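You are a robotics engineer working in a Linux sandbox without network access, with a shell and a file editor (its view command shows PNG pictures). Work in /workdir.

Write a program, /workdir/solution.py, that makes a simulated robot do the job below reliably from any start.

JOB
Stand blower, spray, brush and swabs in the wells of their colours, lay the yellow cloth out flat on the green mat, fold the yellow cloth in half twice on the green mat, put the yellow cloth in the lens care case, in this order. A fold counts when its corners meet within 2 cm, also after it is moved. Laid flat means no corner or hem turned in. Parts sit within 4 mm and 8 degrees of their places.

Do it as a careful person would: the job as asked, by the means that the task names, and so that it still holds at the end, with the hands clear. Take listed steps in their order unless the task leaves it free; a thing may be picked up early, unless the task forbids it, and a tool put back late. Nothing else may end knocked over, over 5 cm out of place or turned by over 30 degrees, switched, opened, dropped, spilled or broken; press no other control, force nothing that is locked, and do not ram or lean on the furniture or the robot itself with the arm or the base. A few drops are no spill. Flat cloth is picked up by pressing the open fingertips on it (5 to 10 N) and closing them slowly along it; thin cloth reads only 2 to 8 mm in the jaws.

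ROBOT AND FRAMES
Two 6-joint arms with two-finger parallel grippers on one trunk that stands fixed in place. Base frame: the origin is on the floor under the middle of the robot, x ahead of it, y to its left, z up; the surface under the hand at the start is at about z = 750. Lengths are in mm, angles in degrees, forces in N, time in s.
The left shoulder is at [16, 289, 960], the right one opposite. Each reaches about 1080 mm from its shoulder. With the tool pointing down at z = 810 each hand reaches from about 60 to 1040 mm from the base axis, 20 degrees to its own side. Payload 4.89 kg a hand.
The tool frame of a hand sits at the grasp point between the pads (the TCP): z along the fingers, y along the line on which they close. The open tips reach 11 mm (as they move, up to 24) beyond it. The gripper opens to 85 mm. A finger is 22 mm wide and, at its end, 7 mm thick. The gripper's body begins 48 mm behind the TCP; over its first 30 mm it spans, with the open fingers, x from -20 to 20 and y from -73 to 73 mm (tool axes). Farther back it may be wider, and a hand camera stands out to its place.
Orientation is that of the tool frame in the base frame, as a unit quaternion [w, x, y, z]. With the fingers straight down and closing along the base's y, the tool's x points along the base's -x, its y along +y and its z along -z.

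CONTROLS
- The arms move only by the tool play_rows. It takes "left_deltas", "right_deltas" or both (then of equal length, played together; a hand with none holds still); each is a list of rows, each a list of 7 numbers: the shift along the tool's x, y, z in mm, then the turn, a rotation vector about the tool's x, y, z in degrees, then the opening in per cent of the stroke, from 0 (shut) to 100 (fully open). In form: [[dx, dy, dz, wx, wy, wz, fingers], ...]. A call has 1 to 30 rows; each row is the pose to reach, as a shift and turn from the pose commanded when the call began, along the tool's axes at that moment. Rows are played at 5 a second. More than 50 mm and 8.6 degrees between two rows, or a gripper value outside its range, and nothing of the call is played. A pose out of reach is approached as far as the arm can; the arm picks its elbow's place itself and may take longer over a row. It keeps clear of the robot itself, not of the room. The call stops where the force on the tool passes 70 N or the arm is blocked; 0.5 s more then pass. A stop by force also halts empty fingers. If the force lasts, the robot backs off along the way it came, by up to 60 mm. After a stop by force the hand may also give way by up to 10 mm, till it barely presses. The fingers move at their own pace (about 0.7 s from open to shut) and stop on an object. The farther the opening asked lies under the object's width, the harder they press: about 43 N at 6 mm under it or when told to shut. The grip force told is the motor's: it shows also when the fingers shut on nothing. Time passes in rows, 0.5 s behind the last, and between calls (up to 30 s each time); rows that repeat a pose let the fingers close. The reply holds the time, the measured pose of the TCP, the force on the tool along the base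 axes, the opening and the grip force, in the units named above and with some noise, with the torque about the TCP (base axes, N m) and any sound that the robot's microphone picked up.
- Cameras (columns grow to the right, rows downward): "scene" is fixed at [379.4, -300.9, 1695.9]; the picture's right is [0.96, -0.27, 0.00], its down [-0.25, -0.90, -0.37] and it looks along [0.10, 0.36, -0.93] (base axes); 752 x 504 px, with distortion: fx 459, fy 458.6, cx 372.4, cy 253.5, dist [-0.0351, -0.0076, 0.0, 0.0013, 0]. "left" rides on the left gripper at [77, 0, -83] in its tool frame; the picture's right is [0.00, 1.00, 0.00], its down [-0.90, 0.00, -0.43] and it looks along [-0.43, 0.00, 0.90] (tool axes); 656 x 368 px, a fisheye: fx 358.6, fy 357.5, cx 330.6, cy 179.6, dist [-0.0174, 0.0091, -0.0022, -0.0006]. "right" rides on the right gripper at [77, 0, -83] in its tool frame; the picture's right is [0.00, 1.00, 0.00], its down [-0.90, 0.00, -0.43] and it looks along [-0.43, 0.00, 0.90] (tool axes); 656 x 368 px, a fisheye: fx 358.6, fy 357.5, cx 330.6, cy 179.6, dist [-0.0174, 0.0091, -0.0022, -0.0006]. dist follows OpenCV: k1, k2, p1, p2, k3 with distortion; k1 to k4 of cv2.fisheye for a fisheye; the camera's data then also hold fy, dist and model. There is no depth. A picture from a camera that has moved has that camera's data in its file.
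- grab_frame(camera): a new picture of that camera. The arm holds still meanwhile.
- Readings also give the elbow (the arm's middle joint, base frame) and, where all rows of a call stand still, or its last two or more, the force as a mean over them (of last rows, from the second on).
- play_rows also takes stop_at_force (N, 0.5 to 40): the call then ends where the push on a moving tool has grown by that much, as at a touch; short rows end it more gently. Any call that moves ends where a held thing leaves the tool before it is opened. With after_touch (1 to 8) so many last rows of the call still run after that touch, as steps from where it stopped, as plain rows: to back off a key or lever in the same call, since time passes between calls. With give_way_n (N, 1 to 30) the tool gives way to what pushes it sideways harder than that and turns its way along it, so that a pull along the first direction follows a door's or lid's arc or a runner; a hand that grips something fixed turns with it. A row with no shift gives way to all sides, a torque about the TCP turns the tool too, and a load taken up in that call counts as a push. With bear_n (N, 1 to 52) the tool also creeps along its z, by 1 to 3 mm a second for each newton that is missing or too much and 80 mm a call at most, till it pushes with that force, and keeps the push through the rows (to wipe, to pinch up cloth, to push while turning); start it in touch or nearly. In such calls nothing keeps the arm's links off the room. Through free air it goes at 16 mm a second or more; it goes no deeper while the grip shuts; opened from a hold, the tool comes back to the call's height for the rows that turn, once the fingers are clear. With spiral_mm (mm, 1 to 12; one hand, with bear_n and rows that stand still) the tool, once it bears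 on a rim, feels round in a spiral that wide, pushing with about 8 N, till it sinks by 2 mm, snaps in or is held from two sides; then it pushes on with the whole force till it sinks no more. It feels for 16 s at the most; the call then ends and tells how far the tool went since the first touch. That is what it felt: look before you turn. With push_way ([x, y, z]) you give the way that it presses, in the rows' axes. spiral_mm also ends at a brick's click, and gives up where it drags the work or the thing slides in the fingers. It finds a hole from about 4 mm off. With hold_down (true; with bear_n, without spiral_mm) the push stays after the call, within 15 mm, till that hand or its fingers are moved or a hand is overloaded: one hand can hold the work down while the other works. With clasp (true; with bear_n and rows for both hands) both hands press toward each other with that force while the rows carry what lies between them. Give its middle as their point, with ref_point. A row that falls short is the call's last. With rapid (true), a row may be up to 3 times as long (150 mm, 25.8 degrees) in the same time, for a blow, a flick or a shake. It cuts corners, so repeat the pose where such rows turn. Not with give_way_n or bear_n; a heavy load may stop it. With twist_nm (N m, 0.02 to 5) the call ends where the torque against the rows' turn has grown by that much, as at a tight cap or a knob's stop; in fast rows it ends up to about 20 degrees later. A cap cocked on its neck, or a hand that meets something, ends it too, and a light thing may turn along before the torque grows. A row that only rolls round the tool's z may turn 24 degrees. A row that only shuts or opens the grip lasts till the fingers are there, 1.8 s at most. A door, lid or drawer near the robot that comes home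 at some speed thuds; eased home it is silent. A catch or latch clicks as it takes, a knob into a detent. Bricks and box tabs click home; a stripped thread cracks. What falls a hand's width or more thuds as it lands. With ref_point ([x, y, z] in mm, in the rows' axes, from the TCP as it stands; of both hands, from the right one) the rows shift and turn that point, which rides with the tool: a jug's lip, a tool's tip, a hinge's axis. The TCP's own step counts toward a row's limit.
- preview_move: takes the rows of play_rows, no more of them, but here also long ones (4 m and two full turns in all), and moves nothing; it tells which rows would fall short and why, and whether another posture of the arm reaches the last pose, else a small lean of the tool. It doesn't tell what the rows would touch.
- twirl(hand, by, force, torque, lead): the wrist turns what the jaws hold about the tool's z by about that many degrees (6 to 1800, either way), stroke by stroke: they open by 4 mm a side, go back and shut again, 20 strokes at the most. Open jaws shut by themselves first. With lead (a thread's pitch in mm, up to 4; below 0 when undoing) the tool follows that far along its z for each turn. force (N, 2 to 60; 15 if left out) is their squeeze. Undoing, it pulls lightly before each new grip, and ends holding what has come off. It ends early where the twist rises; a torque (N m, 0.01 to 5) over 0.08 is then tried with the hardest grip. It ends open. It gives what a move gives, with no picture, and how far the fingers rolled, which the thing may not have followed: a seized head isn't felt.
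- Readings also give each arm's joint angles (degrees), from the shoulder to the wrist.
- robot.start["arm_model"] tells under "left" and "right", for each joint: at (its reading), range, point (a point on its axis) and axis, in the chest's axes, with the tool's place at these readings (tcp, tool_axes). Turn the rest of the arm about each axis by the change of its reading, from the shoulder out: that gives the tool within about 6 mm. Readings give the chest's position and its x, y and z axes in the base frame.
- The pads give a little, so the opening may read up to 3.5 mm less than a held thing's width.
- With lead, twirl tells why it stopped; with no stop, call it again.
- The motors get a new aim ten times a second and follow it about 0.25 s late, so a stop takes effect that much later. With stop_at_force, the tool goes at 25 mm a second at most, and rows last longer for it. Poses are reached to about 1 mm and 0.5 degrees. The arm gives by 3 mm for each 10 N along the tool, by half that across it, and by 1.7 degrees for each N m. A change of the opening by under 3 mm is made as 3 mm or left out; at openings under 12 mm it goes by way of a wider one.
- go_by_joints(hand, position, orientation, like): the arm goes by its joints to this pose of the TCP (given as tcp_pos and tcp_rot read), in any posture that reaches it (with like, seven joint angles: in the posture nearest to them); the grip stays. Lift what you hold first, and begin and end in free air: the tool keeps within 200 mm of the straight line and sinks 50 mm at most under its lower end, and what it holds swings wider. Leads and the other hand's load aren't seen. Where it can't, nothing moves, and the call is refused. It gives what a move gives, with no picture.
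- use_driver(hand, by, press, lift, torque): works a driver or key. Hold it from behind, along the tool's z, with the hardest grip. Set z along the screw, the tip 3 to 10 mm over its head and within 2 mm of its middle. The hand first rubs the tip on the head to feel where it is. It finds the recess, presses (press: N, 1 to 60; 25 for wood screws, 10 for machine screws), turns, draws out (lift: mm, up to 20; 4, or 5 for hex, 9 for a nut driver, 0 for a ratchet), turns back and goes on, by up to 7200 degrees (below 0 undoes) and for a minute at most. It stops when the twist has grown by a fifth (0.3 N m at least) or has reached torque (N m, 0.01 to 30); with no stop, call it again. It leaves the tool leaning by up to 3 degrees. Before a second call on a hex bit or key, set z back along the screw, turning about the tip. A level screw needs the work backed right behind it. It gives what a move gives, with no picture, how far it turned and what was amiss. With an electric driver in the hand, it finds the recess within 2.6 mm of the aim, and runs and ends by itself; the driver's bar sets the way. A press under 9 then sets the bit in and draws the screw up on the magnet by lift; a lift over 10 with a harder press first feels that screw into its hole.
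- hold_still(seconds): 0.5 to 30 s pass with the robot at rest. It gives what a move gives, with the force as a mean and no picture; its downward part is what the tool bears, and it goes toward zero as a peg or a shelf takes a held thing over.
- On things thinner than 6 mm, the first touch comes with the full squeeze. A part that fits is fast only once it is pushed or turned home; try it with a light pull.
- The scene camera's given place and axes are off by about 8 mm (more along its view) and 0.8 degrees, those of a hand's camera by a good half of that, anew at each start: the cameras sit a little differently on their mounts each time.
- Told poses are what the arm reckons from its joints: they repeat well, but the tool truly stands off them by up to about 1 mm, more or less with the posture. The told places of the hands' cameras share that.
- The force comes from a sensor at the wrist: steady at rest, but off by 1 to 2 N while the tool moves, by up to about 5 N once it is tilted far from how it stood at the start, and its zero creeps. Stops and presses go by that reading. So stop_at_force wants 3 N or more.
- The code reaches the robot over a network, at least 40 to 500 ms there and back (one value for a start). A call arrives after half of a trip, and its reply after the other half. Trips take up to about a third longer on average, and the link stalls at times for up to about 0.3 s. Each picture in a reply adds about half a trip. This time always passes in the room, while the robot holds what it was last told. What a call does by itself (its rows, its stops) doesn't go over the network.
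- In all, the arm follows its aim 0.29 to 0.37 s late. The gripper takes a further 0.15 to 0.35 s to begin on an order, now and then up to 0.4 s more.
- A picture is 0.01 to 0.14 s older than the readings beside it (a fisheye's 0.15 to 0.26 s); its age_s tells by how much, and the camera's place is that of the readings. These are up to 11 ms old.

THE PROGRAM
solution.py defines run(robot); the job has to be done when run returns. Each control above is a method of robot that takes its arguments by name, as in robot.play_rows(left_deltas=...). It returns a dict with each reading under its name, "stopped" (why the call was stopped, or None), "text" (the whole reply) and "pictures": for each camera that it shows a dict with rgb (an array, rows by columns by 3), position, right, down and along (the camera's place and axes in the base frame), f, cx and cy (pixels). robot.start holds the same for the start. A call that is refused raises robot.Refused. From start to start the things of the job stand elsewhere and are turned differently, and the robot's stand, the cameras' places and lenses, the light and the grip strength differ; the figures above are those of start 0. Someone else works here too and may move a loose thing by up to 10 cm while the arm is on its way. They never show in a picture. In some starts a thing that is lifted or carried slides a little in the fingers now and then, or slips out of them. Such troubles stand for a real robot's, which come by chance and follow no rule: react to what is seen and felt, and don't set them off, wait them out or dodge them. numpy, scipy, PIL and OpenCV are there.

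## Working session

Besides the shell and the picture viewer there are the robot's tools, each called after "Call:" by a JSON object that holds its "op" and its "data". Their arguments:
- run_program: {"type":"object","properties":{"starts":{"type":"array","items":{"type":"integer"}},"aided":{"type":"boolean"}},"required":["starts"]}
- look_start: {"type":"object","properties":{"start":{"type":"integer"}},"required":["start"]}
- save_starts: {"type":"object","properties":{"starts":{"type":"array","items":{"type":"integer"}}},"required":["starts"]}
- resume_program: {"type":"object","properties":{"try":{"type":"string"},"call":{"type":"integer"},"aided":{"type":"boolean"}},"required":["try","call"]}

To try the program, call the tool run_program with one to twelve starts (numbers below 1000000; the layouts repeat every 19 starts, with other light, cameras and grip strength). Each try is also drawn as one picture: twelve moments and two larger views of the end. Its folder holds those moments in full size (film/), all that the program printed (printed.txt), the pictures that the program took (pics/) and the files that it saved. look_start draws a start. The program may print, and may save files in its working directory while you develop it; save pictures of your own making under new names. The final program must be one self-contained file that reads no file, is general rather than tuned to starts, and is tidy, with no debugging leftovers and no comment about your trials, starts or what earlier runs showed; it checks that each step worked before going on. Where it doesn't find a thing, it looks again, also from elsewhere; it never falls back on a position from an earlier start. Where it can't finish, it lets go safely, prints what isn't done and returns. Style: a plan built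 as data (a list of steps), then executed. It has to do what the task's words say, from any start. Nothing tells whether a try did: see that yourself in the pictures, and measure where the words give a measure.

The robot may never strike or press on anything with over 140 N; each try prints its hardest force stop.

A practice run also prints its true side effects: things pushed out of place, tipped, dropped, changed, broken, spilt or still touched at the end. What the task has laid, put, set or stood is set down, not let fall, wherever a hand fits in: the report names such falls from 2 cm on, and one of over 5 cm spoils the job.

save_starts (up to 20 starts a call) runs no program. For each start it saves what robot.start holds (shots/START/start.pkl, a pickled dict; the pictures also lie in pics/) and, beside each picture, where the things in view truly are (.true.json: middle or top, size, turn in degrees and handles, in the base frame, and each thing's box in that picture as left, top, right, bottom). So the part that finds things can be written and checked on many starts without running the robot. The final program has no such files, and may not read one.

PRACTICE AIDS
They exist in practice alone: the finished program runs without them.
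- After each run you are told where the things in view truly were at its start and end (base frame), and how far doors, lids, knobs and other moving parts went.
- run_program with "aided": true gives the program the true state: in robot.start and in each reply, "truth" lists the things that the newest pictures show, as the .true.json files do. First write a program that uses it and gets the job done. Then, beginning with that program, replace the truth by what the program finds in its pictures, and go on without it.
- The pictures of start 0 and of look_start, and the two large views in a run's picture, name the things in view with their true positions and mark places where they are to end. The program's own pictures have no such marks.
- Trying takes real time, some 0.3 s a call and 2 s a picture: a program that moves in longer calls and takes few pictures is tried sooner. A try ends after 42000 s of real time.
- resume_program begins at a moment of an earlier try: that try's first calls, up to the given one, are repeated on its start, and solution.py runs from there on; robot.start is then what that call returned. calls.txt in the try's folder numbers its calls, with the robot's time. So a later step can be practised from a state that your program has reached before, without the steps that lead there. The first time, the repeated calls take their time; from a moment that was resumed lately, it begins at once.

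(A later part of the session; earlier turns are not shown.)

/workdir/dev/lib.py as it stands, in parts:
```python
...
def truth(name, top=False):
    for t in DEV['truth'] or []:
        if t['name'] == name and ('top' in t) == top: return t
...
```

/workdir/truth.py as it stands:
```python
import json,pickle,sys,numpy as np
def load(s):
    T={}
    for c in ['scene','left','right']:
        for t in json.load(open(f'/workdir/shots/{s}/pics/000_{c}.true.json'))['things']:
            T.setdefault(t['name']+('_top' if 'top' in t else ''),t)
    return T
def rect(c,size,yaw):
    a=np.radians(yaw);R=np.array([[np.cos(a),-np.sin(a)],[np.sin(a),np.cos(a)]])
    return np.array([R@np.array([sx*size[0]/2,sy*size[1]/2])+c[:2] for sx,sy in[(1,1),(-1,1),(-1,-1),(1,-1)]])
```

```bash
cd /workdir; cat dev/src/30_motion.py dev/src/40_items.py
```

```text
# ---------------------------------------------------------------- the robot

OPEN = 85.0
POINTING_DOWN = Rot.from_matrix(np.diag([-1.0, 1.0, -1.0]))
CAMERA_BACK, CAMERA_UP = 77.0, 83.0
OUTWARD = {'left': 1.0, 'right': -1.0}

# yaw: heading from the camera to the fingers, which close across it; lean: where the fingertips point.
Pose = namedtuple('Pose', 'pos yaw gap lean', defaults=[(0.0, 0.0)])


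class Slipped(Exception):
    """What a hand held has left it."""


class Blocked(Exception):
    """A move ended against something."""


def rotation(pose):
    tilt = Rot.from_rotvec([pose.lean[1], -pose.lean[0], 0], degrees=True)
    return tilt * Rot.from_euler('z', pose.yaw, degrees=True) * POINTING_DOWN


def between(a, b, share):
    return Pose(*(np.asarray(p, float) + (np.asarray(q, float) - p) * share for p, q in zip(a, b)))


def tip_reach(gap):
    """How far the fingertips stand out beyond the grasp point."""
    return 24 - 13 * (gap / OPEN) ** 2.5


def other(hand):
    return HANDS[1 - HANDS.index(hand)]


class Rig:
    """The two arms and three cameras, moved by poses in the base frame."""

    def __init__(self, robot):
        self.robot = robot
        self.readings = dict(robot.start)
        self.mounts = {}
        chest = np.array(robot.start['chest position'])
        self.shoulder = {hand: chest + robot.start['arm_model'][hand]['point'][0] for hand in HANDS}
        self.aim = {hand: Pose(None, 0.0, min(self.width(hand), OPEN)) for hand in HANDS}
        for hand in HANDS:
            self.sync(hand)

    def pos(self, hand):
        return np.array(self.readings[hand + '_tcp_pos'], float)

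    def force(self, hand):
        return np.array(self.readings[hand + '_contact_force'], float)

    def width(self, hand):
        return self.readings[hand + '_width']

    def sync(self, hand, pressing=0.0):
        """Takes the measured pose as the commanded one; a pressing arm has given way."""
        w, x, y, z = self.readings[hand + '_tcp_rot']
        turn = Rot.from_quat([x, y, z, w])
        axis = turn.apply([0, 0, 1])
        lean = axis[:2] / max(norm(axis[:2]), 1e-9) * np.degrees(np.arccos(np.clip(-axis[2], -1, 1)))
        level = rotation(Pose(None, 0.0, 0.0, lean))
        yaw = -np.degrees((level.inv() * turn).as_rotvec()[2])
        old = self.aim[hand]
        self.aim[hand] = Pose(self.pos(hand) + 0.3 * pressing * axis, wrap(yaw, old.yaw), old.gap, lean)

    def bearing(self, hand, xy):
        """The heading of the arm when its hand is over a place."""
        way = np.asarray(xy)[:2] - self.shoulder[hand][:2]
        return heading(way) + OUTWARD[hand] * np.degrees(np.arcsin(min(133 / norm(way), 1)))

    def reaches(self, hand, pose, margin=12.0):
        axis = rotation(pose).apply([0, 0, 1])
        wrist = np.asarray(pose.pos) - 242 * axis
        bearing = self.bearing(hand, wrist)
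        normal = at(unit(bearing + 90), 0)
        link = np.cross(axis, normal)
        knuckle = wrist - 100 * link / norm(link) - self.shoulder[hand]
        span = norm(knuckle - normal * (knuckle @ normal))
        return 150 < span < 817 - margin and abs(pose.yaw - bearing) < 165

    def yaws(self, hand, xy, yaw, period=180.0):
        """The equivalent yaws that the wrist can take over a place, the nearest to its present one first."""
        choices = wrap(yaw, 0, period) + period * np.arange(-4, 5)
        return sorted(choices[np.abs(choices - self.bearing(hand, xy)) < 160], key=lambda y: abs(y - self.aim[hand].yaw))

    def move(self, paths, step=45.0, hold=0, **options):
        """Moves hands together through equally many poses each; True if a touch that was asked for ended it."""
        rows = {hand: [self.aim[hand]] for hand in paths}
        for leg in zip(*paths.values()):
            starts = [rows[hand][-1] for hand in paths]
            count = max(max(norm(np.asarray(b.pos) - a.pos) / step,
                            (abs(b.yaw - a.yaw) + norm(np.asarray(b.lean) - a.lean)) / 8.0, 1)
                        for a, b in zip(starts, leg))
            count = int(np.ceil(count))
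            for hand, a, b in zip(paths, starts, leg):
                rows[hand] += [between(a, b, k / count) for k in range(1, count + 1)]
        rows = {hand: poses[1:] + poses[-1:] * hold for hand, poses in rows.items()}
        total = len(next(iter(rows.values())))
        size = int(np.ceil(total / np.ceil(total / 30)))
        for first in range(0, total, size):
            if self.play({hand: poses[first:first + size] for hand, poses in rows.items()}, options):
                return True
        return False

    def play(self, rows, options):
        deltas = {}
        for hand, poses in rows.items():
            start, back = self.aim[hand].pos, rotation(self.aim[hand]).inv()
            deltas[hand + '_deltas'] = [
                [*back.apply(pose.pos - start).tolist(), *(back * rotation(pose)).as_rotvec(degrees=True).tolist(),
                 float(np.clip(pose.gap / OPEN * 100, 0, 100))] for pose in poses]
        reply = self.robot.play_rows(**deltas, **options)
        self.readings.update(reply)
        stopped = reply['stopped']
        for hand, poses in rows.items():
            self.aim[hand] = poses[-1]
            if stopped or 'bear_n' in options or norm(self.pos(hand) - poses[-1].pos) > 8:
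                self.sync(hand, 0.0 if stopped else options.get('bear_n', 0.0))
        note('move', stopped, options, *[(hand, self.pos(hand), self.force(hand), self.width(hand)) for hand in rows])
        if not stopped:
            return False
        if 'left the tool' in stopped:
            raise Slipped(stopped)
        if 'stop_at_force' in options or 'spiral_mm' in options:
            return True
        raise Blocked(stopped)

    def go(self, hand, *poses, **options):
        return self.move({hand: poses}, **options)

    def changed(self, hand, rise=0.0, **parts):
        """The hand's commanded pose with some parts changed."""
        pose = self.aim[hand]._replace(**parts)
        return pose._replace(pos=pose.pos + np.array([0, 0, rise]))

    def over(self, hand, pose, height):
        """Up to a height, across at that height and down to a pose."""
        now = self.aim[hand]
        top = max(height, pose.pos[2])
        return [now._replace(pos=at(now.pos, max(now.pos[2], height))), pose._replace(pos=at(pose.pos, top)), pose]

    def settle(self, *hands):
        self.move({hand: [self.aim[hand]] for hand in hands}, hold=1)

    def picture(self, camera):
        return self.robot.grab_frame(camera=camera)['pictures'][camera]

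    def view(self, camera):
        """A new picture; a hand that takes one is at rest in free air, so its pose is read anew."""
        if camera in HANDS:
            self.sync(camera)
        return View(self.picture(camera), self.mounts.get(camera), self.width(camera) if camera in HANDS else OPEN)


def camera_over(xy, height, yaw, back=0.0):
    """The pose that has the hand's camera at a height, `back` short of a place."""
    return Pose(at(np.asarray(xy) + unit(yaw) * (CAMERA_BACK - back), height - CAMERA_UP), yaw, OPEN)


# ---------------------------------------------------------------- the work place

CLEAR_Z = 905.0     # a hand's grasp point at this height passes over everything on the table


class Bench:
    """The robot and what is known of the things before it."""

    def __init__(self, robot):
        self.rig = Rig(robot)
        self.mat = None
        self.case = None
        self.case_home = None
        self.loose = {}     # item name -> where it stands on the table
        self.stood = []     # the items in their wells
        self.heap = np.zeros((0, 2))
        self.busy = None    # the hand that carries an item

    def on_mat(self, x, y):
        return self.mat.middle + turned([x, y], self.mat.angle)

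    def idle_gap(self, hand):
        return self.rig.aim[hand].gap if hand == self.busy else OPEN

    def rest_pose(self, hand):
        return Pose(np.array([340.0, OUTWARD[hand] * 520, 1030.0]), 0.0, self.idle_gap(hand))

    def park(self, *hands):
        rig = self.rig
        away = [hand for hand in hands if norm(rig.aim[hand].pos - self.rest_pose(hand).pos) > 10]
        if away:
            rig.move({hand: rig.over(hand, self.rest_pose(hand), CLEAR_Z) for hand in away})

    def look(self, hand, pose):
        pose = pose._replace(gap=self.idle_gap(hand))
        self.rig.go(hand, *self.rig.over(hand, pose, CLEAR_Z), hold=2)
        return self.rig.view(hand)

    def look_at(self, hand, xy, height, yaw=0.0):
        """A view with a place in the middle of the part of the picture that the fingers leave free."""
        pose = camera_over(xy, height, yaw, 0.3 * (height - TABLE_Z))
        while not self.rig.reaches(hand, pose):
            pose = pose._replace(pos=pose.pos + at(unit(heading(self.rig.shoulder[hand] - pose.pos)), 0) * 10)
        return self.look(hand, pose)

    def overview(self):
        """Views of the whole work place, from the scene camera and from both hands."""
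        rig = self.rig
        self.park(*HANDS)
        views = [rig.view('scene')]
        for hand in HANDS:
            views.append(self.look_at(hand, self.on_mat(0, OUTWARD[hand] * 280), 1150))
        return views


def survey(bench):
    """Finds the mat, measures how the cameras sit, then finds the case, the items and the cloth."""
    rig = bench.rig
    start_views = [View(picture) for picture in rig.robot.start['pictures'].values()]
    bench.park(*HANDS)
    shots = [('scene', rig.picture('scene'))]
    ahead = np.array([600.0, 0.0])
    mat = find_mat([View(shots[0][1])], ahead, 500) or find_mat(start_views, ahead, 500)
    for hand in HANDS:
        if mat is None:
            mat = find_mat([bench.look_at(hand, ahead + [0, OUTWARD[hand] * 100], 1250)], ahead, 500)
            bench.park(hand)
    if mat is None:
        raise Trouble('the green mat is not in sight')
    bench.mat = mat
    for yaw, height, back in ((80, 1010, 90), (0, 1100, 130), (-80, 1050, 110)):
        rig.move({hand: [camera_over(bench.on_mat(-40, OUTWARD[hand] * 240), height, OUTWARD[hand] * yaw, back)]
                  for hand in HANDS}, hold=2)
        shots += [(hand, rig.picture(hand)) for hand in HANDS]
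    rig.mounts, misses = fit_mounts(shots, mat.middle)
    note('mounts', rig.mounts, len(misses), np.median(misses))
    views = [View(picture, rig.mounts[name]) for name, picture in shots]
    bench.mat = find_mat(views, mat.middle, 300) or mat
    bench.case = find_case(views[:1] + views[1::2], bench.on_mat(0, 250), 300)
    if bench.case is None:
        locate_case(bench, 'left')
    take_stock(bench, views[:1] + views[2::2], bench.on_mat(0, -280), 300)


def take_stock(bench, views, near, half):
    """Notes where the loose items and the cloth are."""
    for item in ITEMS:
        if item not in bench.stood:
            place = find_item(views, item, near, half, exclude=lambda xy: in_case(bench, xy))
            if place is not None:
                bench.loose[item.name] = place
    plan = Plan(views[0], near, half, TABLE_Z + 15, 10.0)
    bench.heap = plan.xy[largest_patch(is_colour(plan.rgb, 'yellow'))]


def in_case(bench, xy):
    return box_distance(xy, bench.case.middle, CASE_SIZE, bench.case.angle) < 8


def locate_case(bench, hand, view=None):
    """Finds the case again: in a given view, then from above, then from everywhere."""
    near = bench.case.middle if bench.case else bench.on_mat(0, 250)
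    case = view and find_case([view], near, 130)
    case = case or find_case([bench.look_at(hand, near, 1100)], near, 200)
    case = case or find_case(bench.overview(), bench.on_mat(0, 200), 450)
    if not case:
        raise Trouble('the lens care case is not in sight')
    bench.case = case
    return case


# ---------------------------------------------------------------- standing the items

def obstacles(bench, but=None):
    """Places, radii and top heights of what stands about."""
    things = [(bench.loose[i.name], i.width / 2, TABLE_Z + item_height(i))
              for i in ITEMS if i.name in bench.loose and i is not but]
    things += [(on_case(bench.case, i.well), i.width / 2, CASE_FLOOR_Z + item_height(i)) for i in bench.stood]
    return things


def hand_clearance(bench, xy, yaw, but=None):
    """The room between a low hand (fingers, knuckles and camera) and the things that stand about."""
    room = [min(box_distance(place, xy, (34, 136), yaw), box_distance(place, xy - unit(yaw) * 70, (50, 40), yaw) + 25) - radius
            for place, radius, _ in obstacles(bench, but)]
    return min(room, default=100.0)


def grasp_yaw(bench, hand, item, place, liked):
    def merit(yaw):
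        tips = place + np.outer([-1, 1], unit(yaw + 90)) * (item.width / 2 + 16)
        cloth = min(norm(bench.heap[:, None] - tips).min(initial=30.0), 30)
        return min(hand_clearance(bench, place, yaw, item), 25) + 0.4 * cloth - 0.02 * abs(yaw - liked)
    return max(bench.rig.bearing(hand, place) + np.arange(-140, 141, 10), key=merit)


def carry_path(bench, item, start, goal):
    """Poses that take an item from one pose to another, as low as the things on the way allow."""
    count = int(max(norm(goal.pos[:2] - start.pos[:2]) / 15, 1)) + 1
    poses = [between(start, goal, share) for share in np.linspace(0, 1, count + 1)]
    xy = np.array([pose.pos[:2] for pose in poses])
    foot = np.full(len(xy), MAT_Z + 12)
    foot[box_distance(xy, bench.case.middle, CASE_SIZE, bench.case.angle) < 45] = CASE_TOP_Z + 14
    if len(bench.heap):
        foot[norm(xy[:, None] - bench.heap).min(axis=1) < item.width / 2 + 12] = TABLE_Z + 70
    for place, radius, top in obstacles(bench, item):
        for k, pose in enumerate(poses):
            if norm(xy[k] - place) < radius + item.width / 2 + 8 or \
                    box_distance(place, xy[k], (30, item.width + 24), pose.yaw) < radius + 4:
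                foot[k] = max(foot[k], top + 10)
            elif box_distance(place, xy[k], (40, 140), pose.yaw) < radius + 6:
                foot[k] = max(foot[k], top - item.grip_height - 5)
    foot = ndimage.maximum_filter1d(foot, 3)
    foot = np.max(foot - 15 * np.abs(np.arange(len(xy))[:, None] - np.arange(len(xy))), axis=1)
    lifted = [pose._replace(pos=at(pose.pos, z + item.grip_height)) for pose, z in zip(poses, foot)]
    bends = [k for k in range(len(xy)) if k in (0, len(xy) - 1) or abs(foot[k - 1] - 2 * foot[k] + foot[k + 1]) > 1]
    return [lifted[k] for k in bends] + [goal]


def holds(rig, hand, item):
    return abs(rig.width(hand) - item.width) < 7


def pick_item(bench, hand, item, liked_yaw):
    """Takes an upright item from the table; False if it is not where it was last seen or is missed."""
    rig = bench.rig
    gap = item.width + 24
    place = bench.loose[item.name]
    height = CLEAR_Z
    for _ in range(5):
        yaw = grasp_yaw(bench, hand, item, place, liked_yaw) if height == CLEAR_Z else rig.aim[hand].yaw
        pose = Pose(at(place, height), yaw, gap)
        if not rig.reaches(hand, pose):
            return False
        rig.go(hand, *(rig.over(hand, pose, CLEAR_Z) if height == CLEAR_Z else [pose]), hold=2)
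        view = rig.view(hand)
        seen = find_item([view], item, place, 130, exclude=lambda xy: in_case(bench, xy))
        if seen is None:
            del bench.loose[item.name]
            return False
        shift, place = norm(seen - place), seen
        bench.loose[item.name] = place
        if height < CLEAR_Z and shift < 4:
            break
        height = CLEAR_Z if shift > 15 else TABLE_Z + item_height(item) + tip_reach(gap) + 8
    else:
        return False
    grip = Pose(at(place, TABLE_Z + item.grip_height), rig.aim[hand].yaw, gap)
    rig.go(hand, grip._replace(pos=at(place, height)))
    if rig.go(hand, grip, step=5, stop_at_force=5):
        rig.go(hand, rig.changed(hand, 70))
        return False
    rig.go(hand, grip._replace(gap=item.width + 6), grip._replace(gap=item.width - 7), hold=1)
    if not holds(rig, hand, item):
        rig.go(hand, grip, rig.changed(hand, 70, gap=gap))
        return False
    del bench.loose[item.name]
    bench.busy = hand
    return True


def let_go(bench, hand, item):
    """Opens the fingers round a standing item and lifts them clear of it."""
    rig, bench.busy = bench.rig, None
    loose = rig.changed(hand, gap=item.width + 12)
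    rig.go(hand, loose, hold=1)
    rig.go(hand, loose._replace(pos=loose.pos + [0, 0, item_height(item) - item.grip_height + 35]), step=20)


def set_down(bench, hand, item, place):
    rig = bench.rig
    above = rig.changed(hand, pos=at(place, MAT_Z + item.grip_height + 12))
    rig.go(hand, *carry_path(bench, item, rig.aim[hand], above), step=30)
    rig.go(hand, rig.changed(hand, -30), step=3, stop_at_force=4)
    let_go(bench, hand, item)
    bench.loose[item.name] = np.asarray(place, float)


def free_spot(bench, item, hands):
    """A place on or by the mat, clear of other things, that the given hands reach."""
    def merit(xy):
        room = [norm(xy - place) - radius for place, radius, _ in obstacles(bench, item)]
        room += [box_distance(xy, bench.case.middle, CASE_SIZE, bench.case.angle) + 20,
                 norm(bench.heap - xy).min(initial=200.0) + 20]
        return min(*room, 95) - 0.05 * norm(xy - bench.on_mat(-40, -60))
    places = [bench.on_mat(x - 10, y - 20) for x, y in grid((80, 20), (120, 20))]
    return max((xy for xy in places
                if all(bench.rig.reaches(h, Pose(at(xy, CLEAR_Z), 0.0, OPEN), 25) for h in hands)), key=merit)


def well_poses(bench, hand, item):
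    """Where the hand holds an item to look at its well, and where the item then stands in it."""
    well = on_case(bench.case, item.well)
    for yaw in (*bench.rig.yaws(hand, well, bench.case.angle + 180, 360), *bench.rig.yaws(hand, well, bench.case.angle, 360)):
        across = unit(bench.case.angle + 90)
        looking = Pose(at(well - 45 * across, CASE_TOP_Z + 16 + item.grip_height), yaw, item.width - 7)
        seated = looking._replace(pos=at(well, CASE_FLOOR_Z + item.grip_height))
        if all(bench.rig.reaches(hand, p._replace(pos=at(p.pos, CLEAR_Z + 20))) for p in (looking, seated)):
            return looking, seated
    return None


def lower_into(rig, hand, item, mouth):
    """Lowers the held item into the well under a pose, feeling round the rim if it catches; True once it is in."""
    def depth():
        return WELL_TOP_Z + item.grip_height - rig.pos(hand)[2]

    rig.go(hand, mouth._replace(pos=at(mouth.pos, rig.aim[hand].pos[2])), mouth, step=15, hold=1)
    rig.go(hand, mouth._replace(pos=mouth.pos - [0, 0, 38]), step=3, stop_at_force=5)
    caught = depth()
    note('depth', caught)
    if caught > 12:
        return True
    rig.go(hand, rig.aim[hand], hold=2, bear_n=9, spiral_mm=5)
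    note('spiral', depth(), rig.pos(hand) - mouth.pos, rig.readings['text'][:400].replace('\n', ' | '))
    return depth() > min(caught + 9, 13)


def put_in_well(bench, hand, item):
    """Stands the held item in its well; False if it is still in the hand."""
    rig = bench.rig
    empty = [i for i in ITEMS if i not in bench.stood]
    for _ in range(3):
        poses = well_poses(bench, hand, item)
        if poses is None:
            return False
        looking, seated = poses
        rig.go(hand, *carry_path(bench, item, rig.aim[hand], looking), step=35, hold=2)
        if not holds(rig, hand, item):
            raise Slipped(item.name)
        case = find_well(rig.view(hand), bench.case, item, empty)
        if case is None:
            rig.go(hand, rig.changed(hand, 170), hold=2)
            locate_case(bench, hand, rig.view(hand))
            continue
        bench.case = case
        if lower_into(rig, hand, item, seated._replace(pos=at(on_case(case, item.well), WELL_TOP_Z + 9 + item.grip_height))):
            let_go(bench, hand, item)
            return True
        rig.go(hand, rig.changed(hand, 30), step=15)
    return False


def stands_in_well(bench, hand, item):
    rig = bench.rig
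    rig.go(hand, rig.changed(hand, pos=at(rig.aim[hand].pos, CLEAR_Z + 10), gap=OPEN), hold=2)
    view = rig.view(hand)
    for _ in range(2):
        well = on_case(bench.case, item.well)
        place = find_item([view], item, well, 12, CASE_FLOOR_Z)
        note('stands', None if place is None else place - well)
        if place is not None and norm(place - well) < 5:
            return True
        view = bench.look_at(hand, bench.case.middle, 1080)
        locate_case(bench, hand, view)
    return False


def stand_item(bench, item):
    rig = bench.rig
    for _ in range(8):
        if item.name not in bench.loose:
            take_stock(bench, bench.overview(), bench.on_mat(0, -100), 500)
            if item.name not in bench.loose:
                continue
        above = Pose(at(bench.loose[item.name], CLEAR_Z), 0.0, OPEN)
        takers = [hand for hand in HANDS[::-1] if rig.reaches(hand, above, 20)]
        if not takers:
            raise Trouble(f'the {item.name} is out of reach')
        hand = next((h for h in takers if well_poses(bench, h, item)), takers[0])
        bench.park(other(hand))
        poses = well_poses(bench, hand, item)
        try:
            if not pick_item(bench, hand, item, poses[0].yaw if poses else rig.aim[hand].yaw):
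                continue
            if not put_in_well(bench, hand, item):
                set_down(bench, hand, item, free_spot(bench, item, HANDS))
            elif stands_in_well(bench, hand, item):
                bench.stood.append(item)
                return
        except (Slipped, Blocked):
            bench.busy = None
            rig.go(hand, rig.changed(hand, 80, gap=OPEN))
    raise Trouble(f'the {item.name} does not stand in its well')


# ---------------------------------------------------------------- making room on the mat

WORK_SIZE = MAT_SIZE + [40, -10]


def free_table(views, case, near):
    """A map of how far each place is from anything that lies on the table, the case apart."""
    plans = [Plan(view, near, 420, TABLE_Z, 3.0) for view in views]
    bare = np.any([(is_colour(p.rgb, 'wood') | is_colour(p.rgb, 'green')) & p.seen for p in plans], axis=0)
    bare |= box_distance(plans[0].xy, case.middle, CASE_SIZE, case.angle) < 18
    return plans[0], ndimage.distance_transform_edt(~ndimage.binary_opening(~bare, np.ones((4, 4)))) * 3.0


def slide_case(bench, goal):
    """Takes the case by a wall of its tray and slides it, unturned, till its middle is at the goal."""
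    rig, hand = bench.rig, 'left'
    bench.park(other(hand))
    for _ in range(4):
        case = locate_case(bench, hand)
        shift = goal - case.middle
        if norm(shift) < 12:
            return
        grips = []
        for local, along in (((0, -136), 0), ((-98.5, -45), 90), ((98.5, -45), 90)):
            xy = on_case(case, local)
            for yaw in rig.yaws(hand, xy, case.angle + along):
                pose = Pose(at(xy, CASE_TOP_Z + 6), yaw, 24.0)
                if all(rig.reaches(hand, pose._replace(pos=at(p, CLEAR_Z))) for p in (xy, xy + shift)):
                    grips.append((min(hand_clearance(bench, xy, yaw), 50) - 0.3 * xy[1] - 0.05 * abs(yaw), pose))
        if not grips:
            break
        pose = max(grips, key=lambda grip: grip[0])[1]
        above = pose._replace(pos=pose.pos + [0, 0, 26])
        try:
            rig.go(hand, *rig.over(hand, above, CLEAR_Z))
            if not rig.go(hand, pose, step=5, stop_at_force=6):
                rig.go(hand, pose._replace(gap=0.0), hold=1)
                if rig.width(hand) > 0.4:
                    rig.go(hand, rig.changed(hand, 4), hold=2)
                    end = rig.changed(hand, pos=rig.aim[hand].pos + at(shift, 0))
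                    rig.go(hand, between(rig.aim[hand], end, 0.03), between(rig.aim[hand], end, 0.97), end, step=8)
                    rig.go(hand, rig.changed(hand, -4), step=2)
        except (Slipped, Blocked):
            pass
        rig.go(hand, rig.changed(hand, gap=24.0))
        rig.go(hand, rig.changed(hand, 40))
    if norm(goal - locate_case(bench, hand).middle) > 25:
        raise Trouble('the case could not be slid')


def make_room(bench):
    """Slides the case off the part of the mat that the cloth needs."""
    bench.park('right')
    view = bench.look_at('left', bench.case.middle + [30, 60], 1150)
    case = locate_case(bench, 'left', view)
    rim = np.concatenate([on_case(case, np.linspace(a, b, 25)) for a, b in CASE_WALLS[:4]])

    def overlap(shift):
        return max(-box_distance(rim + shift, bench.mat.middle, WORK_SIZE, bench.mat.angle).min(), 0)

    if overlap(np.zeros(2)) < 15:
        return
    views = [view, bench.look_at('left', case.middle + [60, 140], 1120, -70), bench.rig.view('scene')]
    plan, room = free_table(views, case, case.middle + [0, 60])
    front = turned(rim - bench.mat.middle, -bench.mat.angle)[:, 0].min() + MAT_SIZE[0] / 2
    over_table = rim[turned(rim - bench.mat.middle, -bench.mat.angle)[:, 0] > 50 - MAT_SIZE[0] / 2]

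    def cost(shift):
        tight = max(15 - min(plan.read(room, over_table + shift * [1, share]).min() for share in (0.5, 1)), 0)
        return norm(shift) + 6 * overlap(shift) + 30 * tight + 30 * max(min(front, 0) - front - shift[0], 0)

    shift = min(grid((60, 10), (110, 5)) + [-20, 110], key=cost)
    note('shift', shift, cost(shift))
    bench.case_home = case.middle
    slide_case(bench, case.middle + shift)


def case_back(bench):
    if bench.case_home is not None:
        slide_case(bench, bench.case_home)
        bench.case_home = None
```

```bash
cd /workdir; cat dev/e6.py; echo ------; cat dev/x0.py | head -5; echo ------; cat dev/e7.py; echo ------; cat dev/devhooks.py; echo -----; cat dev/mk.sh; cat dev/cm.py; cat dev/lg.sh
```

```text
VAR = (START // 19) % 4
def see(b, tag, hand='right', near=None):
    near = b.on_mat(0, -25) if near is None else near
    b.park(other(hand))
    for h in (1150, 1260):
        v = b.look_at(hand, near, h); o = find_cloth(v, near, 300)
        if o is not None: break
    oc = ct(tag)
    if o is None: note('no outline'); return None, [], oc
    cs = corners_of(o)
    note('outline', tag, 'area', area_of(o) / CLOTH_SIDE**2, [(c.tip.astype(int).tolist(), int(c.angle), round(c.bend, 1), int(norm(oc[:, :2] - c.tip).min())) for c in cs])
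    return o, cs, oc
def pinch(rig, grips, force=7):
    rig.move({h: rig.over(h, g._replace(pos=at(g.pos, MAT_Z + tip_reach(g.gap) + 45)), CLEAR_Z) for h, g in grips.items()})
    rig.move({h: [g._replace(pos=at(g.pos, MAT_Z + tip_reach(g.gap) + 7))] for h, g in grips.items()}, step=20, hold=1)
    rig.move({h: [rig.aim[h]] for h in grips}, hold=2, bear_n=force)
    rig.move({h: [rig.changed(h, gap=g.gap * k / 4) for k in (3, 2, 1, 0)] for h, g in grips.items()}, bear_n=force)
    rig.move({h: [rig.changed(h, 14)] for h in grips}, hold=1)
    note('PINCH', [rig.width(h) for h in grips])
    return all(rig.width(h) > 0.3 for h in grips)
def release(rig, hands, gap, press=False):
    rig.move({h: [rig.changed(h, pos=at(rig.aim[h].pos, MAT_Z + 27))] for h in hands}, step=15)
    if press:
        rig.move({h: [rig.aim[h]] for h in hands}, hold=1, bear_n=4)
        rig.move({h: [rig.changed(h, gap=gap * k / 4) for k in (1, 2, 3, 4)] for h in hands}, bear_n=4)
    else:
        rig.move({h: [rig.changed(h, gap=gap)] for h in hands}, hold=2)
    rig.move({h: [rig.changed(h, 25), rig.changed(h, 70)] for h in hands}, step=25)
def near_corner(cs, p, centre):
    c = min(cs, key=lambda c: norm(c.tip - p[:2]))
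    return c if norm(c.tip - p[:2]) < 35 else Corner(p[:2], heading(centre - p[:2]), 90, 0, 0)
def pair_yaw(rig, hand, xy, yaw, away, turn):
    """closing across yaw; camera on the side `away`"""
    opts = [y for y in wrap(yaw, 0, 180) + 180 * np.arange(-2, 3) if abs(y - rig.bearing(hand, xy)) < 160 and abs(y + turn - rig.bearing(hand, xy)) < 150]
    return min(opts, key=lambda y: unit(y) @ away + 0.001 * abs(y))
def spread(b, cs, oc, i, j, centre, var, tag):
    rig = b.rig
    A, B = near_corner(cs, oc[i], centre), near_corner(cs, oc[j], centre)
    if (A.tip - B.tip) @ [0.5, 1] < 0: A, B = B, A
    line = heading(A.tip - B.tip); turn = wrap(90 - line)
    grips = {}
    for h, c, sg in (('left', A, 1), ('right', B, -1)):
        gap, ins = [(30, 13), (44, 20), (36, 17), (34, 21)][var]
        side = np.sign(cross(-sg * unit(line), unit(c.inward)))
        close = [c.inward, c.inward, c.inward + 90, c.inward + 45 * side][var]
        xy = c.tip + unit(c.inward) * ins
        grips[h] = Pose(at(xy, 0), pair_yaw(rig, h, xy, close + 90, sg * unit(line), turn), gap)
    note('grips', grips, turn)
    if not pinch(rig, grips):
        release(rig, HANDS, 40); return False
    mid = (rig.aim['left'].pos + rig.aim['right'].pos)[:2] / 2; d = norm(rig.aim['left'].pos - rig.aim['right'].pos)
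    y0 = {h: rig.aim[h].yaw for h in HANDS}
    def both(m, z, d, t): return {h: Pose(at(m + OUTWARD[h] * d / 2 * unit(line + t), z), y0[h] + t, 0.0) for h in HANDS}
    def path(*ps): return {h: [p[h] for p in ps] for h in HANDS}
    C = b.on_mat(0, -25); d1 = min(d, 190)
    rig.move(path(both(mid, 830, d, 0), *[both(mid + (C - [60, 0] - mid) * k / 4, 830 + 240 * k / 4, d + (d1 - d) * k / 4, turn * k / 4) for k in (1, 2, 3, 4)]), step=35, hold=2)
    m = C - [60, 0]
    rig.move(path(both(m, 1070, 262, turn)), step=4, stop_at_force=3)
    d = norm(rig.pos('left') - rig.pos('right')); note('TAUT', d, rig.width('left'), rig.width('right'), rig.force('left'), rig.force('right'))
    d -= 3
    rig.move(path(both(m, 1070, d, turn)), hold=2)
    rig.view('left'); rig.view('right'); rig.view('scene'); ct(tag + 'hang')
    back = b.on_mat(-148 - 25, -25); far = b.on_mat(CLOTH_SIDE / 2 - 12, -25)
    rig.move(path(both(back, 1060, d, turn), both(back, 830, d, turn), both(back + [40, 0], 800, d, turn), both(far - [30, 0], 790, d, turn), both(far, 783, d, turn)), step=25)
    rig.view('left'); rig.view('right'); ct(tag + 'laid')
    release(rig, HANDS, gap + 6)
    return True
def rect_of(o):
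    (cx, cy), (w, h), a = cv2.minAreaRect(o.astype(np.float32))
    if abs(wrap(a, 0, 180)) > 45: w, h, a = h, w, a + 90
    return np.array([cx, cy]), np.array([w, h]), wrap(a, 0, 180)
def drape(b, hands, way, end, hang, gap, press=False):
    """end: where the middle of the grips ends"""
    rig = b.rig
    mid = np.mean([rig.aim[h].pos[:2] for h in hands], axis=0); p0 = {h: rig.aim[h] for h in hands}
    def P(m, z): return {h: p0[h]._replace(pos=at(p0[h].pos[:2] + m - mid, z)) for h in hands}
    def path(*ps): return {h: [p[h] for p in ps] for h in hands}
    top = MAT_Z + 10 + hang + 22
    s = end - way * (hang + 50)
    rig.move(path(P(mid, top), P(s, top)), step=25, hold=3)
    for h in hands: rig.view(h)
    ct('drape hang')
    rig.move(path(P(s + way * 10, top - 15), P(end - way * 35, 800), P(end, 785)), step=15)
    release(rig, hands, gap, press)
def run(robot):
    b = Bench(Spy(robot)); rig = b.rig
    try:
        survey(b); save_state(b, 'survey')
        for it in ITEMS: stand_item(b, it); note('DONE', it.name)
        make_room(b); save_state(b, 'room')
        o, cs, oc = see(b, 'heap', near=b.heap.mean(0))
        centre = o.mean(0); c = near_corner(cs, oc[0], centre)
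        xy = c.tip + unit(heading(centre - c.tip)) * 28
        for _ in range(3):
            if pinch(rig, {'right': Pose(at(xy, 0), rig.yaws('right', xy, 0)[0], 44.0)}): break
            release(rig, ['right'], 44); xy = xy + unit(heading(centre - c.tip)) * 12
        rig.go('right', rig.changed('right', pos=at(xy + [-5, 20], 800)), rig.changed('right', pos=at(b.on_mat(-30, 95), 795)), step=20)
        release(rig, ['right'], 50)
        o, cs, oc = see(b, 'dragged'); save_state(b, 'dragged')
        pair = (2, 3)
        for r in range(3):
            spread(b, cs, oc, *pair, o.mean(0), VAR, f'r{r}')
            o, cs, oc = see(b, f'spread{r}'); save_state(b, f'spread{r}')
            if area_of(o) / CLOTH_SIDE**2 > 0.93: break
            pair = tuple(np.argsort(oc[:, 0])[:2])
        else: return
        m, size, a = rect_of(o); note('rect', m, size, a)
        grips = {h: Pose(at(m + OUTWARD[h] * unit(a + 90) * (size[1] / 2 - 16), 0), a - 90 * OUTWARD[h], [36, 44][VAR % 2]) for h in HANDS}
        pinch(rig, grips)
        drape(b, HANDS, unit(a), b.on_mat(55, -25), 123, 30)
        o, cs, oc = see(b, 'fold1'); save_state(b, 'fold1')
        m, size, a = rect_of(o); note('rect', m, size, a)
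        pinch(rig, {'right': Pose(at(m, 0), a, [44, 56][VAR // 2])}, [7, 10][VAR % 2])
        drape(b, ['right'], unit(a + 90), m + unit(a + 90) * 60, 123, 36)
        o, cs, oc = see(b, 'fold2'); save_state(b, 'fold2')
        m, size, a = rect_of(o); note('rect', m, size, a)
    except Exception: note(traceback.format_exc()); print('exception')
------
VAR = (START // 19) % 4
def see(b, tag, hand='right', near=None):
    near = b.on_mat(0, -25) if near is None else near
    b.park(other(hand))
    for h in (1150, 1260):
------
def run(robot):
    b = load_state(Spy(robot), '/workdir/runs/007_start64/state_fold1.pkl'); rig = b.rig
    V = next_variant()
    try:
        m, size, a = np.array([552.13, -20.87]), np.array([124., 246.]), 4.0
        u = unit(a + 90); h = 'right'
        rig.go('left', camera_over(m + [0, 40], 960, -90, 260), hold=1)
        def P(s, z, lean=0): return rig.aim[h]._replace(pos=at(m + u * s, z), lean=u * lean)
        def shot(tag): rig.view(h); rig.view('left'); ct(tag)
        if V == 0:
            pinch(rig, {h: Pose(at(m - u * (123 - 15), 0), a, 34.)})
            rig.go(h, P(-100, 830), P(-60, 930), P(-20, 1000), P(-20, 1030), P(-100, 1030), step=25, hold=4); shot('hang')
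            rig.go(h, P(-90, 1000), P(60, 885), step=15, hold=2); shot('half')
            oc = ct(); e = (np.sort((oc[np.argsort(oc[:, 2])[:2], :2] - m) @ u)).mean(); note('end', e)
            f = e + 120
            rig.go(h, *[P(f - 105 * np.sin(t), 783 + 100 * np.cos(t)) for t in np.radians([15, 35, 55, 75, 90])], step=12, hold=2); shot('down')
            release(rig, [h], 36)
        if V == 1:
            pinch(rig, {h: Pose(at(m - u * (123 - 15), 0), a, 34.)})
            rig.go(h, *[P(-100 * np.cos(t), 785 + 92 * np.sin(t)) for t in np.radians([20, 40, 60, 80, 90])], step=15, hold=2); shot('top')
            rig.go(h, *[P(-108 * np.cos(t), 785 + 92 * np.sin(t), -45 * (t - np.pi / 2) / (np.pi / 2)) for t in np.radians([110, 130, 150, 165, 180])], step=12, hold=2); shot('down')
            rig.go(h, rig.changed(h, gap=30.), hold=2)
            rig.go(h, P(130, 805, -45), P(130, 860, 0))
        if V == 2:
            for f in (25, 14):
                pinch(rig, {h: Pose(at(m, 0), a, 50.)}, f)
                rig.go(h, P(0, 830), hold=2); shot('lift')
                if rig.width(h) > 3.3: break
                release(rig, [h], 50, True)
            else: return
            drape(b, [h], u, m + u * 60, 123, 36)
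        o, cs, oc = see(b, 'fold2'); save_state(b, 'fold2')
        note('rect', *rect_of(o))
    except Exception: note(traceback.format_exc()); print('exception')
------


# ---- dev hooks
import os, pickle, time, traceback
np.set_printoptions(precision=2, suppress=True, linewidth=250, legacy='1.25')
T0 = time.time()
DEV = {'calls': 0, 't': 0, 'log': None, 'truth': None}
def note(*a):
    if DEV['log']: print(f"[{DEV['calls']} {DEV['t']:.1f}|{time.time()-T0:.0f}]", *[round(float(x), 2) if isinstance(x, (float, np.floating)) else x for x in a], file=DEV['log'], flush=True)
class Spy:
    def __init__(s, r): s.r = r; s.start = r.start; s.Refused = r.Refused; DEV['log'] = open('log.txt', 'w'); DEV['truth'] = r.start.get('truth')
    def __getattr__(s, n):
        def f(**k):
            rep = getattr(s.r, n)(**k); DEV['calls'] += 1; DEV['t'] = rep.get('time_s', DEV['t'])
            if 'truth' in rep: DEV['truth'] = rep['truth']
            return rep
        return f
_view = Rig.view
def _spyview(s, camera):
    v = _view(s, camera); note('view', camera)
    pickle.dump({'pic': dict(v.picture), 'mount': s.mounts.get(camera), 'gap': s.width(camera) if camera in HANDS else 85., 'aim': {h: tuple(s.aim[h]) for h in HANDS}, 'truth': DEV['truth']}, open(f"v{DEV['calls']:03d}_{camera}.pkl", 'wb'))
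    return v
Rig.view = _spyview
def truth(name, top=False):
    for t in DEV['truth'] or []:
        if t['name'] == name and ('top' in t) == top: return t
def ct(tag=''):
    t = truth('yellow cloth')
    if t is None: return None
    oc = np.array(t['own_corners']); note('TRUE', tag, oc.astype(int).tolist(), 'open', t['lies_open'], 'top', t['top_z'], 'sides', norm(oc - np.roll(oc, -1, 0)).round().tolist()); return oc
def save_state(b, tag):
    d = {k: v for k, v in b.__dict__.items() if k != 'rig'}
    d = {k: (('Spot', tuple(v)) if isinstance(v, Spot) else [i.name for i in v] if k == 'stood' else v) for k, v in d.items()}
    pickle.dump({'bench': d, 'mounts': b.rig.mounts, 'aim': {h: tuple(b.rig.aim[h]) for h in HANDS}, 'shoulder': b.rig.shoulder, 'readings': {k: v for k, v in b.rig.readings.items() if k != 'pictures'}}, open(f"state_{tag}.pkl", 'wb')); note('STATE', tag)
def load_state(robot, path):
    d = pickle.load(open(path, 'rb')); r = robot.start
    robot.start = {**d['readings'], **r}
    b = Bench(robot)
    for k, v in d['bench'].items():
        setattr(b, k, Spot(*v[1]) if isinstance(v, tuple) and v[0] == 'Spot' else [i for i in ITEMS if i.name in v] if k == 'stood' else v)
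    b.rig.mounts = d['mounts']; b.rig.aim = {h: Pose(*d['aim'][h]) for h in HANDS}
    return b
START = int(os.getcwd().split('start')[-1].split('_')[0]) if 'start' in os.getcwd() else -1
-----
#!/bin/bash
cd /workdir/dev; cat src/*.py devhooks.py > lib.py
if [ $# -gt 0 ]; then cat lib.py "$@" > ../solution.py; fi
# cm.py COLS files...: top views (x up, y left) with true corners and found corners
import sys; sys.path.insert(0,'/workdir')
from lib import *
def tile(f,half=190,step=1.0,z=754):
    d=pickle.load(open(f,'rb')); v=View(d['pic'],d['mount'],d['gap'])
    t=[x for x in (d['truth'] or []) if x['name']=='yellow cloth']
    if t: c=np.array(t[0]['centre'][:2])
    else:
        p=Plan(v,[600,0],500,z,4.0); c=p.xy[largest_patch(is_colour(p.rgb,'yellow'))].mean(0)
    p=Plan(v,c,half,z,step); im=np.ascontiguousarray(p.rgb[::-1,::-1]); n=len(im)-1
    px=lambda q:(int(n-(q[1]-p.origin[1])/step),int(n-(q[0]-p.origin[0])/step))
    if t:
        for k,q in enumerate(t[0]['own_corners']):
            cv2.circle(im,px(q),3,(255,0,0),-1); cv2.putText(im,str(k),px(q),0,0.5,(255,255,255),1)
    o=find_cloth(v,c,300)
    if o is not None:
        for k in corners_of(o):
            if k.angle<125: cv2.line(im,px(k.tip),px(k.tip-unit(k.inward)*12),(0,0,255),2)
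    cv2.putText(im,f.split('/')[-2][4:]+' '+f.split('/')[-1][:4]+(' %.2f'%t[0]['lies_open'] if t else ''),(4,16),0,0.5,(255,255,255),1)
    return im
def sheet(ims,cols):
    ims=ims+[ims[0]*0]*(-len(ims)%cols)
    cv2.imwrite('/tmp/m.jpg',np.vstack([np.hstack(ims[i:i+cols]) for i in range(0,len(ims),cols)])[...,::-1])
def seen_files(run,s,pat='outline'):
    import re,glob
    out=[]
    for l in open(f'/workdir/runs/{run}_start{s}/log.txt'):
        if re.search(r'\] '+pat,l): out+=glob.glob(f'/workdir/runs/{run}_start{s}/v{int(l[1:].split()[0]):03d}_*.pkl')
    return out
if __name__=='__main__':
    cols=int(sys.argv[1]); fs=[]
    for a in sys.argv[2:]:
        if ':' in a:
            r,s,*k=a.split(':'); f=seen_files(r,s); fs+=f[int(k[0]):(int(k[1]) if len(k)>1 else None)] if k else f
        else: fs.append(a)
    sheet([tile(f) for f in fs],cols)
#!/bin/bash
# lg.sh RUN START [pattern]
grep -v "move None" /workdir/runs/$1_start$2/log.txt | grep -v "\] view" | sed 's/the force on the tool changed by as much as was asked; the commanded pose now lies on the row.s line, as far along as the tool got/TOUCH/; s/array//g; s/np.float64//g; s/  */ /g' | grep -E "${3:-.}" | cut -c1-${4:-230}
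```

```bash
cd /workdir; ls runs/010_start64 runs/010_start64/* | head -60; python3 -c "
import truth, json
t=truth.load(7); 
for k,v in t.items(): print(k, v)
" | cut -c1-600; tail -40 dev/e8.py; cat dev/x0.py | tail -8
```

```text
runs/010_start64/calls.txt
runs/010_start64/film.png
runs/010_start64/log.txt
runs/010_start64/printed.txt
runs/010_start64/solution.py
runs/010_start64/v008_right.pkl
runs/010_start64/v009_left.pkl
runs/010_start64/v020_right.pkl
runs/010_start64/v021_left.pkl

runs/010_start64:
calls.txt
film
film.png
log.txt
pics
printed.txt
solution.py
v008_right.pkl
v009_left.pkl
v020_right.pkl
v021_left.pkl

runs/010_start64/film:
00_322s.png
01_322s.png
02_339s.png
03_339s.png
04_339s.png
05_339s.png
06_358s.png
07_358s.png
08_358s.png
09_358s.png
10_365s.png
11_365s.png

runs/010_start64/pics:
185_right.json
185_right.png
193_right.json
193_right.png
194_left.json
194_left.png
207_right.json
207_right.png
208_left.json
208_left.png
lens care case {'name': 'lens care case', 'centre': [563.0, 177.0, 766.0], 'size': [200.0, 275.0, 28.0], 'yaw': -19.0, 'tilt': 1, 'foot_top_z': [750.0, 782.0], 'box': [167, 138, 340, 293]}
orange air blower {'name': 'orange air blower', 'centre': [470.0, -236.0, 799.0], 'size': [44.0, 44.0, 98.0], 'yaw': 100.0, 'tilt': 0, 'foot_top_z': [750.0, 848.0], 'box': [427, 311, 454, 340]}
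blue spray bottle {'name': 'blue spray bottle', 'centre': [474.0, -469.0, 791.0], 'size': [30.0, 30.0, 83.0], 'yaw': -47.0, 'tilt': 0, 'foot_top_z': [750.0, 833.0], 'box': [555, 359, 583, 383]}
green lens brush {'name': 'green lens brush', 'centre': [466.0, -300.0, 794.0], 'size': [23.0, 23.0, 88.0], 'yaw': 124.0, 'tilt': 0, 'foot_top_z': [750.0, 838.0], 'box': [464, 327, 485, 351]}
purple swab tube {'name': 'purple swab tube', 'centre': [518.0, -341.0, 787.0], 'size': [28.0, 28.0, 74.0], 'yaw': -135.0, 'tilt': 0, 'foot_top_z': [750.0, 824.0], 'box': [493, 307, 518, 334]}
yellow cloth {'name': 'yellow cloth', 'centre': [618.0, -301.0, 767.0], 'corners': [[713.0, -288.0, 755.0], [598.0, -201.0, 762.0], [547.0, -412.0, 751.0], [633.0, -412.0, 765.0]], 'top_z': 810.0, 'own_corners': [[630.0, -200.0, 751.0], [580.0, -280.0, 751.0], [547.0, -412.0, 751.0], [713.0, -288.0, 755.0]], 'lies_open': 0.35, 'box': [439, 227, 558, 326]}
green mat_top {'name': 'green mat', 'top': [544.0, 10.0, 752.0], 'size': [320.0, 296.0], 'yaw': -90.0}
lens care case_top {'name': 'lens care case', 'top': [551.0, 141.0, 757.0], 'size': [188.0, 188.0], 'yaw': -19.0}
lens cap {'name': 'lens cap', 'centre': [783.0, -433.0, 822.0], 'size': [90.0, 90.0, 8.0], 'yaw': -78.0, 'tilt': 90, 'foot_top_z': [777.0, 867.0], 'box': [568, 191, 623, 218]}
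focus ring {'name': 'focus ring', 'centre': [792.0, -431.0, 822.0], 'handles': [[793.0, -431.0, 822.0]], 'moves': 'turns', 'axis': [-0.98, -0.22, 0.0], 'pivot': [799.0, -430.0, 822.0], 'now': 20.0, 'shut_open': [0.0, 120.0], 'box': [571, 185, 622, 201]}
tilt foot {'name': 'tilt foot', 'centre': [826.0, -356.0, 857.0], 'size': [18.0, 18.0, 18.0], 'yaw': -78.0, 'tilt': 0, 'foot_top_z': [848.0, 866.0], 'box': [561, 157, 573, 168]}
rubber foot {'name': 'rubber foot', 'centre': [880.0, -445.0, 868.0], 'size': [10.0, 10.0, 5.0], 'yaw': -78.0, 'tilt': 0, 'foot_top_z': [865.0, 870.0], 'box': [619, 149, 626, 155]}
console power button {'name': 'console power button', 'centre': [824.0, 57.0, 788.0], 'handles': [[822.0, 57.0, 788.0]], 'moves': 'slides', 'axis': [1.0, 0.0, 0.0], 'now': -0.0, 'shut_open': [0.0, 2.0], 'box': [356, 118, 363, 124]}
red video plug {'name': 'red video plug', 'centre': [568.0, -703.0, 756.0], 'size': [20.0, 12.0, 53.0], 'yaw': 0.0, 'tilt': 90, 'foot_top_z': [750.0, 762.0], 'box': [690, 362, 721, 380]}
white power plug {'name': 'white power plug', 'centre': [483.0, -703.0, 755.0], 'size': [17.0, 11.0, 53.0], 'yaw': 0.0, 'tilt': 90, 'foot_top_z': [750.0, 761.0], 'box': [682, 409, 714, 426]}
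def rows_of(rig, hand, poses):
    start, back = rig.aim[hand].pos, rotation(rig.aim[hand]).inv()
    return [[*back.apply(p.pos - start).tolist(), *(back * rotation(p)).as_rotvec(degrees=True).tolist(), p.gap / .85] for p in poses]
def run(robot):
    b = Bench(Spy(robot)); rig = b.rig
    b.park(*HANDS)
    rig.move({h: [Pose(np.array([400., OUTWARD[h] * 250, 950]), -90 * OUTWARD[h], 60)] for h in HANDS})
    first = True
    for xe in (346, 396, 546):
        for yc in (-30, 60, 160):
            for L, al in ((50, 25), (65, 20), (65, 35), (80, 20), (80, 35)):
                P = {}
                for h in HANDS:
                    s = OUTWARD[h]; lean = unit(-s * al) * L
                    g = Pose(None, -s * (90 + al), 60., lean); ax = rotation(g).apply([0, 0, 1])
                    g = g._replace(pos=np.array([xe - 4, yc + s * 45, 753]) - 24 * ax)
                    e = Pose(np.array([xe + 200, yc + s * 52, 785]), -s * 90, 0., np.array([-20., -s * 20]))
                    mid = between(g, e, .5); mid = mid._replace(pos=mid.pos + [0, 0, 110])
                    P[h + '_deltas'] = rows_of(rig, h, [g._replace(pos=g.pos + [-20, s * 40, 100]), g._replace(pos=g.pos + [-35, s * 10, 0]), g, mid, e])
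                try: r = robot.preview_move(**P); t = r['text']
                except robot.Refused as x: t = 'REFUSED ' + str(x)
                note(xe, yc, L, al, t[:330].replace('\n', ' | '))
    ct('drape hang')
    rig.move(path(P(s + way * 10, top - 15), P(end - way * 35, 800), P(end, 785)), step=15)
    release(rig, hands, gap, press)
def next_variant():
    import fcntl
    with open('/workdir/dev/counter', 'r+') as f:
        fcntl.flock(f, fcntl.LOCK_EX); n = int(f.read()); f.seek(0); f.write(str(n + 1)); f.truncate()
    note('VARIANT', n); print('variant', n); return n
```

View /workdir/start0/pics/000_scene.png

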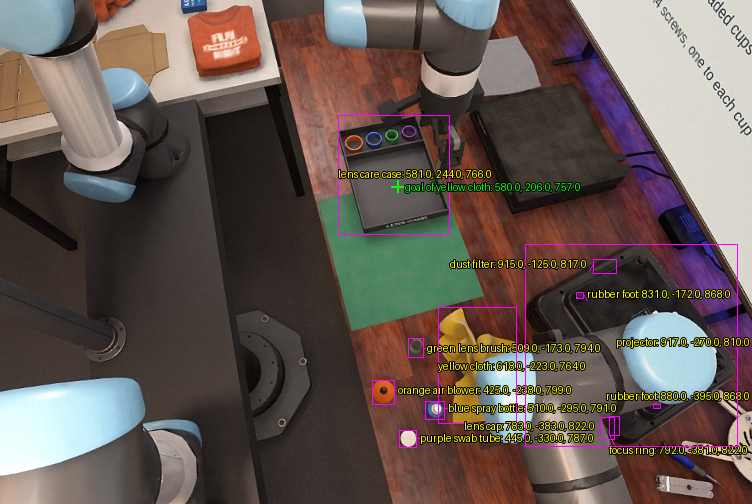

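```bash
cd /workdir; for r in 007 008 009 010; do echo == $r; grep -E "bear_n|PINCH" runs/${r}_start64/log.txt | grep -v spiral | sed 's/array//g; s/  */ /g' | cut -c1-250 | tail -12; done; cat runs/010_start64/calls.txt | tail -5 | cut -c1-300
```

```text
== 007
[109 228.2|943] move None {'bear_n': 7} ('right', ([ 622.5, -212.2, 775.6]), ([-0.1, -0.3, 2.1]), 44.9)
[110 232.1|992] move None {'bear_n': 7} ('right', ([ 623. , -212. , 776.8]), ([ 1.4, -0.6, 6.3]), 4.0)
[111 233.2|1009] PINCH [4.0]
[120 252.7|1151] move None {'bear_n': 7} ('left', ([620.7, -11.8, 776.7]), ([-0.8, -0.6, 8.3]), 34.1) ('right', ([ 512.1, -105.8, 776.5]), ([-1. , -1.1, 6.3]), 33.7)
[121 260.4|1248] move None {'bear_n': 7} ('left', ([620.5, -11.2, 778. ]), ([-3. , 3. , 6.7]), 5.5) ('right', ([ 511.6, -106.2, 781.2]), ([-3.2, -1.8, 7.1]), 2.9)
[122 262.1|1268] PINCH [1.5, 2.4]
[140 294.2|1512] move None {'bear_n': 7} ('left', ([543.3, 102.5, 774.9]), ([-1.5, 0.3, 4.8]), 43.6) ('right', ([ 553.9, -109.9, 775.5]), ([-0.1, -0.1, 6.7]), 44.0)
[141 301.9|1614] move None {'bear_n': 7} ('left', ([542.4, 102.3, 777.2]), ([ 0.7, -1.5, 6.8]), 2.9) ('right', ([ 553.8, -109.8, 778.1]), ([ 0.1, -0.9, 2.5]), 2.4)
[142 302.9|1629] PINCH [2.9, 2.4]
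[155 326.9|1810] move None {'bear_n': 10} ('right', ([551.8, -20.7, 773. ]), ([-3.2, 0.1, 15.6]), 57.2)
[156 334.4|1910] move None {'bear_n': 10} ('right', ([552.6, -22.1, 778. ]), ([ 0.5, -2.1, 10. ]), 4.8)
[157 336.2|1933] PINCH [2.0]
== 008
[4 330.4|1531] move None {'bear_n': 7} ('right', ([ 559.3, -128.3, 777.1]), ([-1.7, 0. , 7.8]), 34.3)
[5 337.5|1609] move None {'bear_n': 7} ('right', ([ 559.6, -128.1, 780. ]), ([-1.1, 2.3, 7.2]), 2.0)
[6 338.6|1620] PINCH [2.0]
== 009
[4 330.4|29] move None {'bear_n': 7} ('right', ([ 559.5, -128.7, 777. ]), ([-1.7, 0. , 7.8]), 34.3)
[5 337.5|126] move None {'bear_n': 7} ('right', ([ 559.9, -128.2, 780. ]), ([-1.1, 2.3, 7.2]), 2.0)
[6 338.6|142] PINCH [2.0]
== 010
[4 330.8|54] move None {'bear_n': 25} ('right', ([552.5, -20.4, 773.8]), ([-2.9, 0.1, 20.4]), 52.4)
[5 334.1|93] move None {'bear_n': 25} ('right', ([553.5, -19.9, 778. ]), ([-0.8, 1.5, 25.4]), 2.0)
[6 335.2|109] PINCH [2.0]
[11 339.4|161] move None {'bear_n': 4} ('right', ([550.8, -22.1, 778.1]), ([-1.7, -1.2, 4.7]), 2.0)
[12 341.9|194] move None {'bear_n': 4} ('right', ([551.1, -22.5, 775.2]), ([-0.2, -0.4, 1.7]), 49.9)
[16 347.5|236] move None {'bear_n': 14} ('right', ([552.1, -20.2, 774.5]), ([-5.4, -2.8, 19.8]), 51.3)
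[17 355.2|346] move None {'bear_n': 14} ('right', ([553. , -20.5, 778. ]), ([-1.5, -0.9, 13.6]), 4.0)
[18 356.9|365] PINCH [2.0]
[23 360.9|406] move None {'bear_n': 4} ('right', ([550.6, -21.1, 778.2]), ([-1.4, -0.4, 3.8]), 2.0)
[24 363.2|424] move None {'bear_n': 4} ('right', ([551. , -20.9, 775.2]), ([-0.4, -0.7, 1.8]), 50.4)
173 358.3 s grab_frame
174 359.9 s play_rows
175 360.9 s play_rows
176 363.2 s play_rows
177 364.5 s play_rows
```

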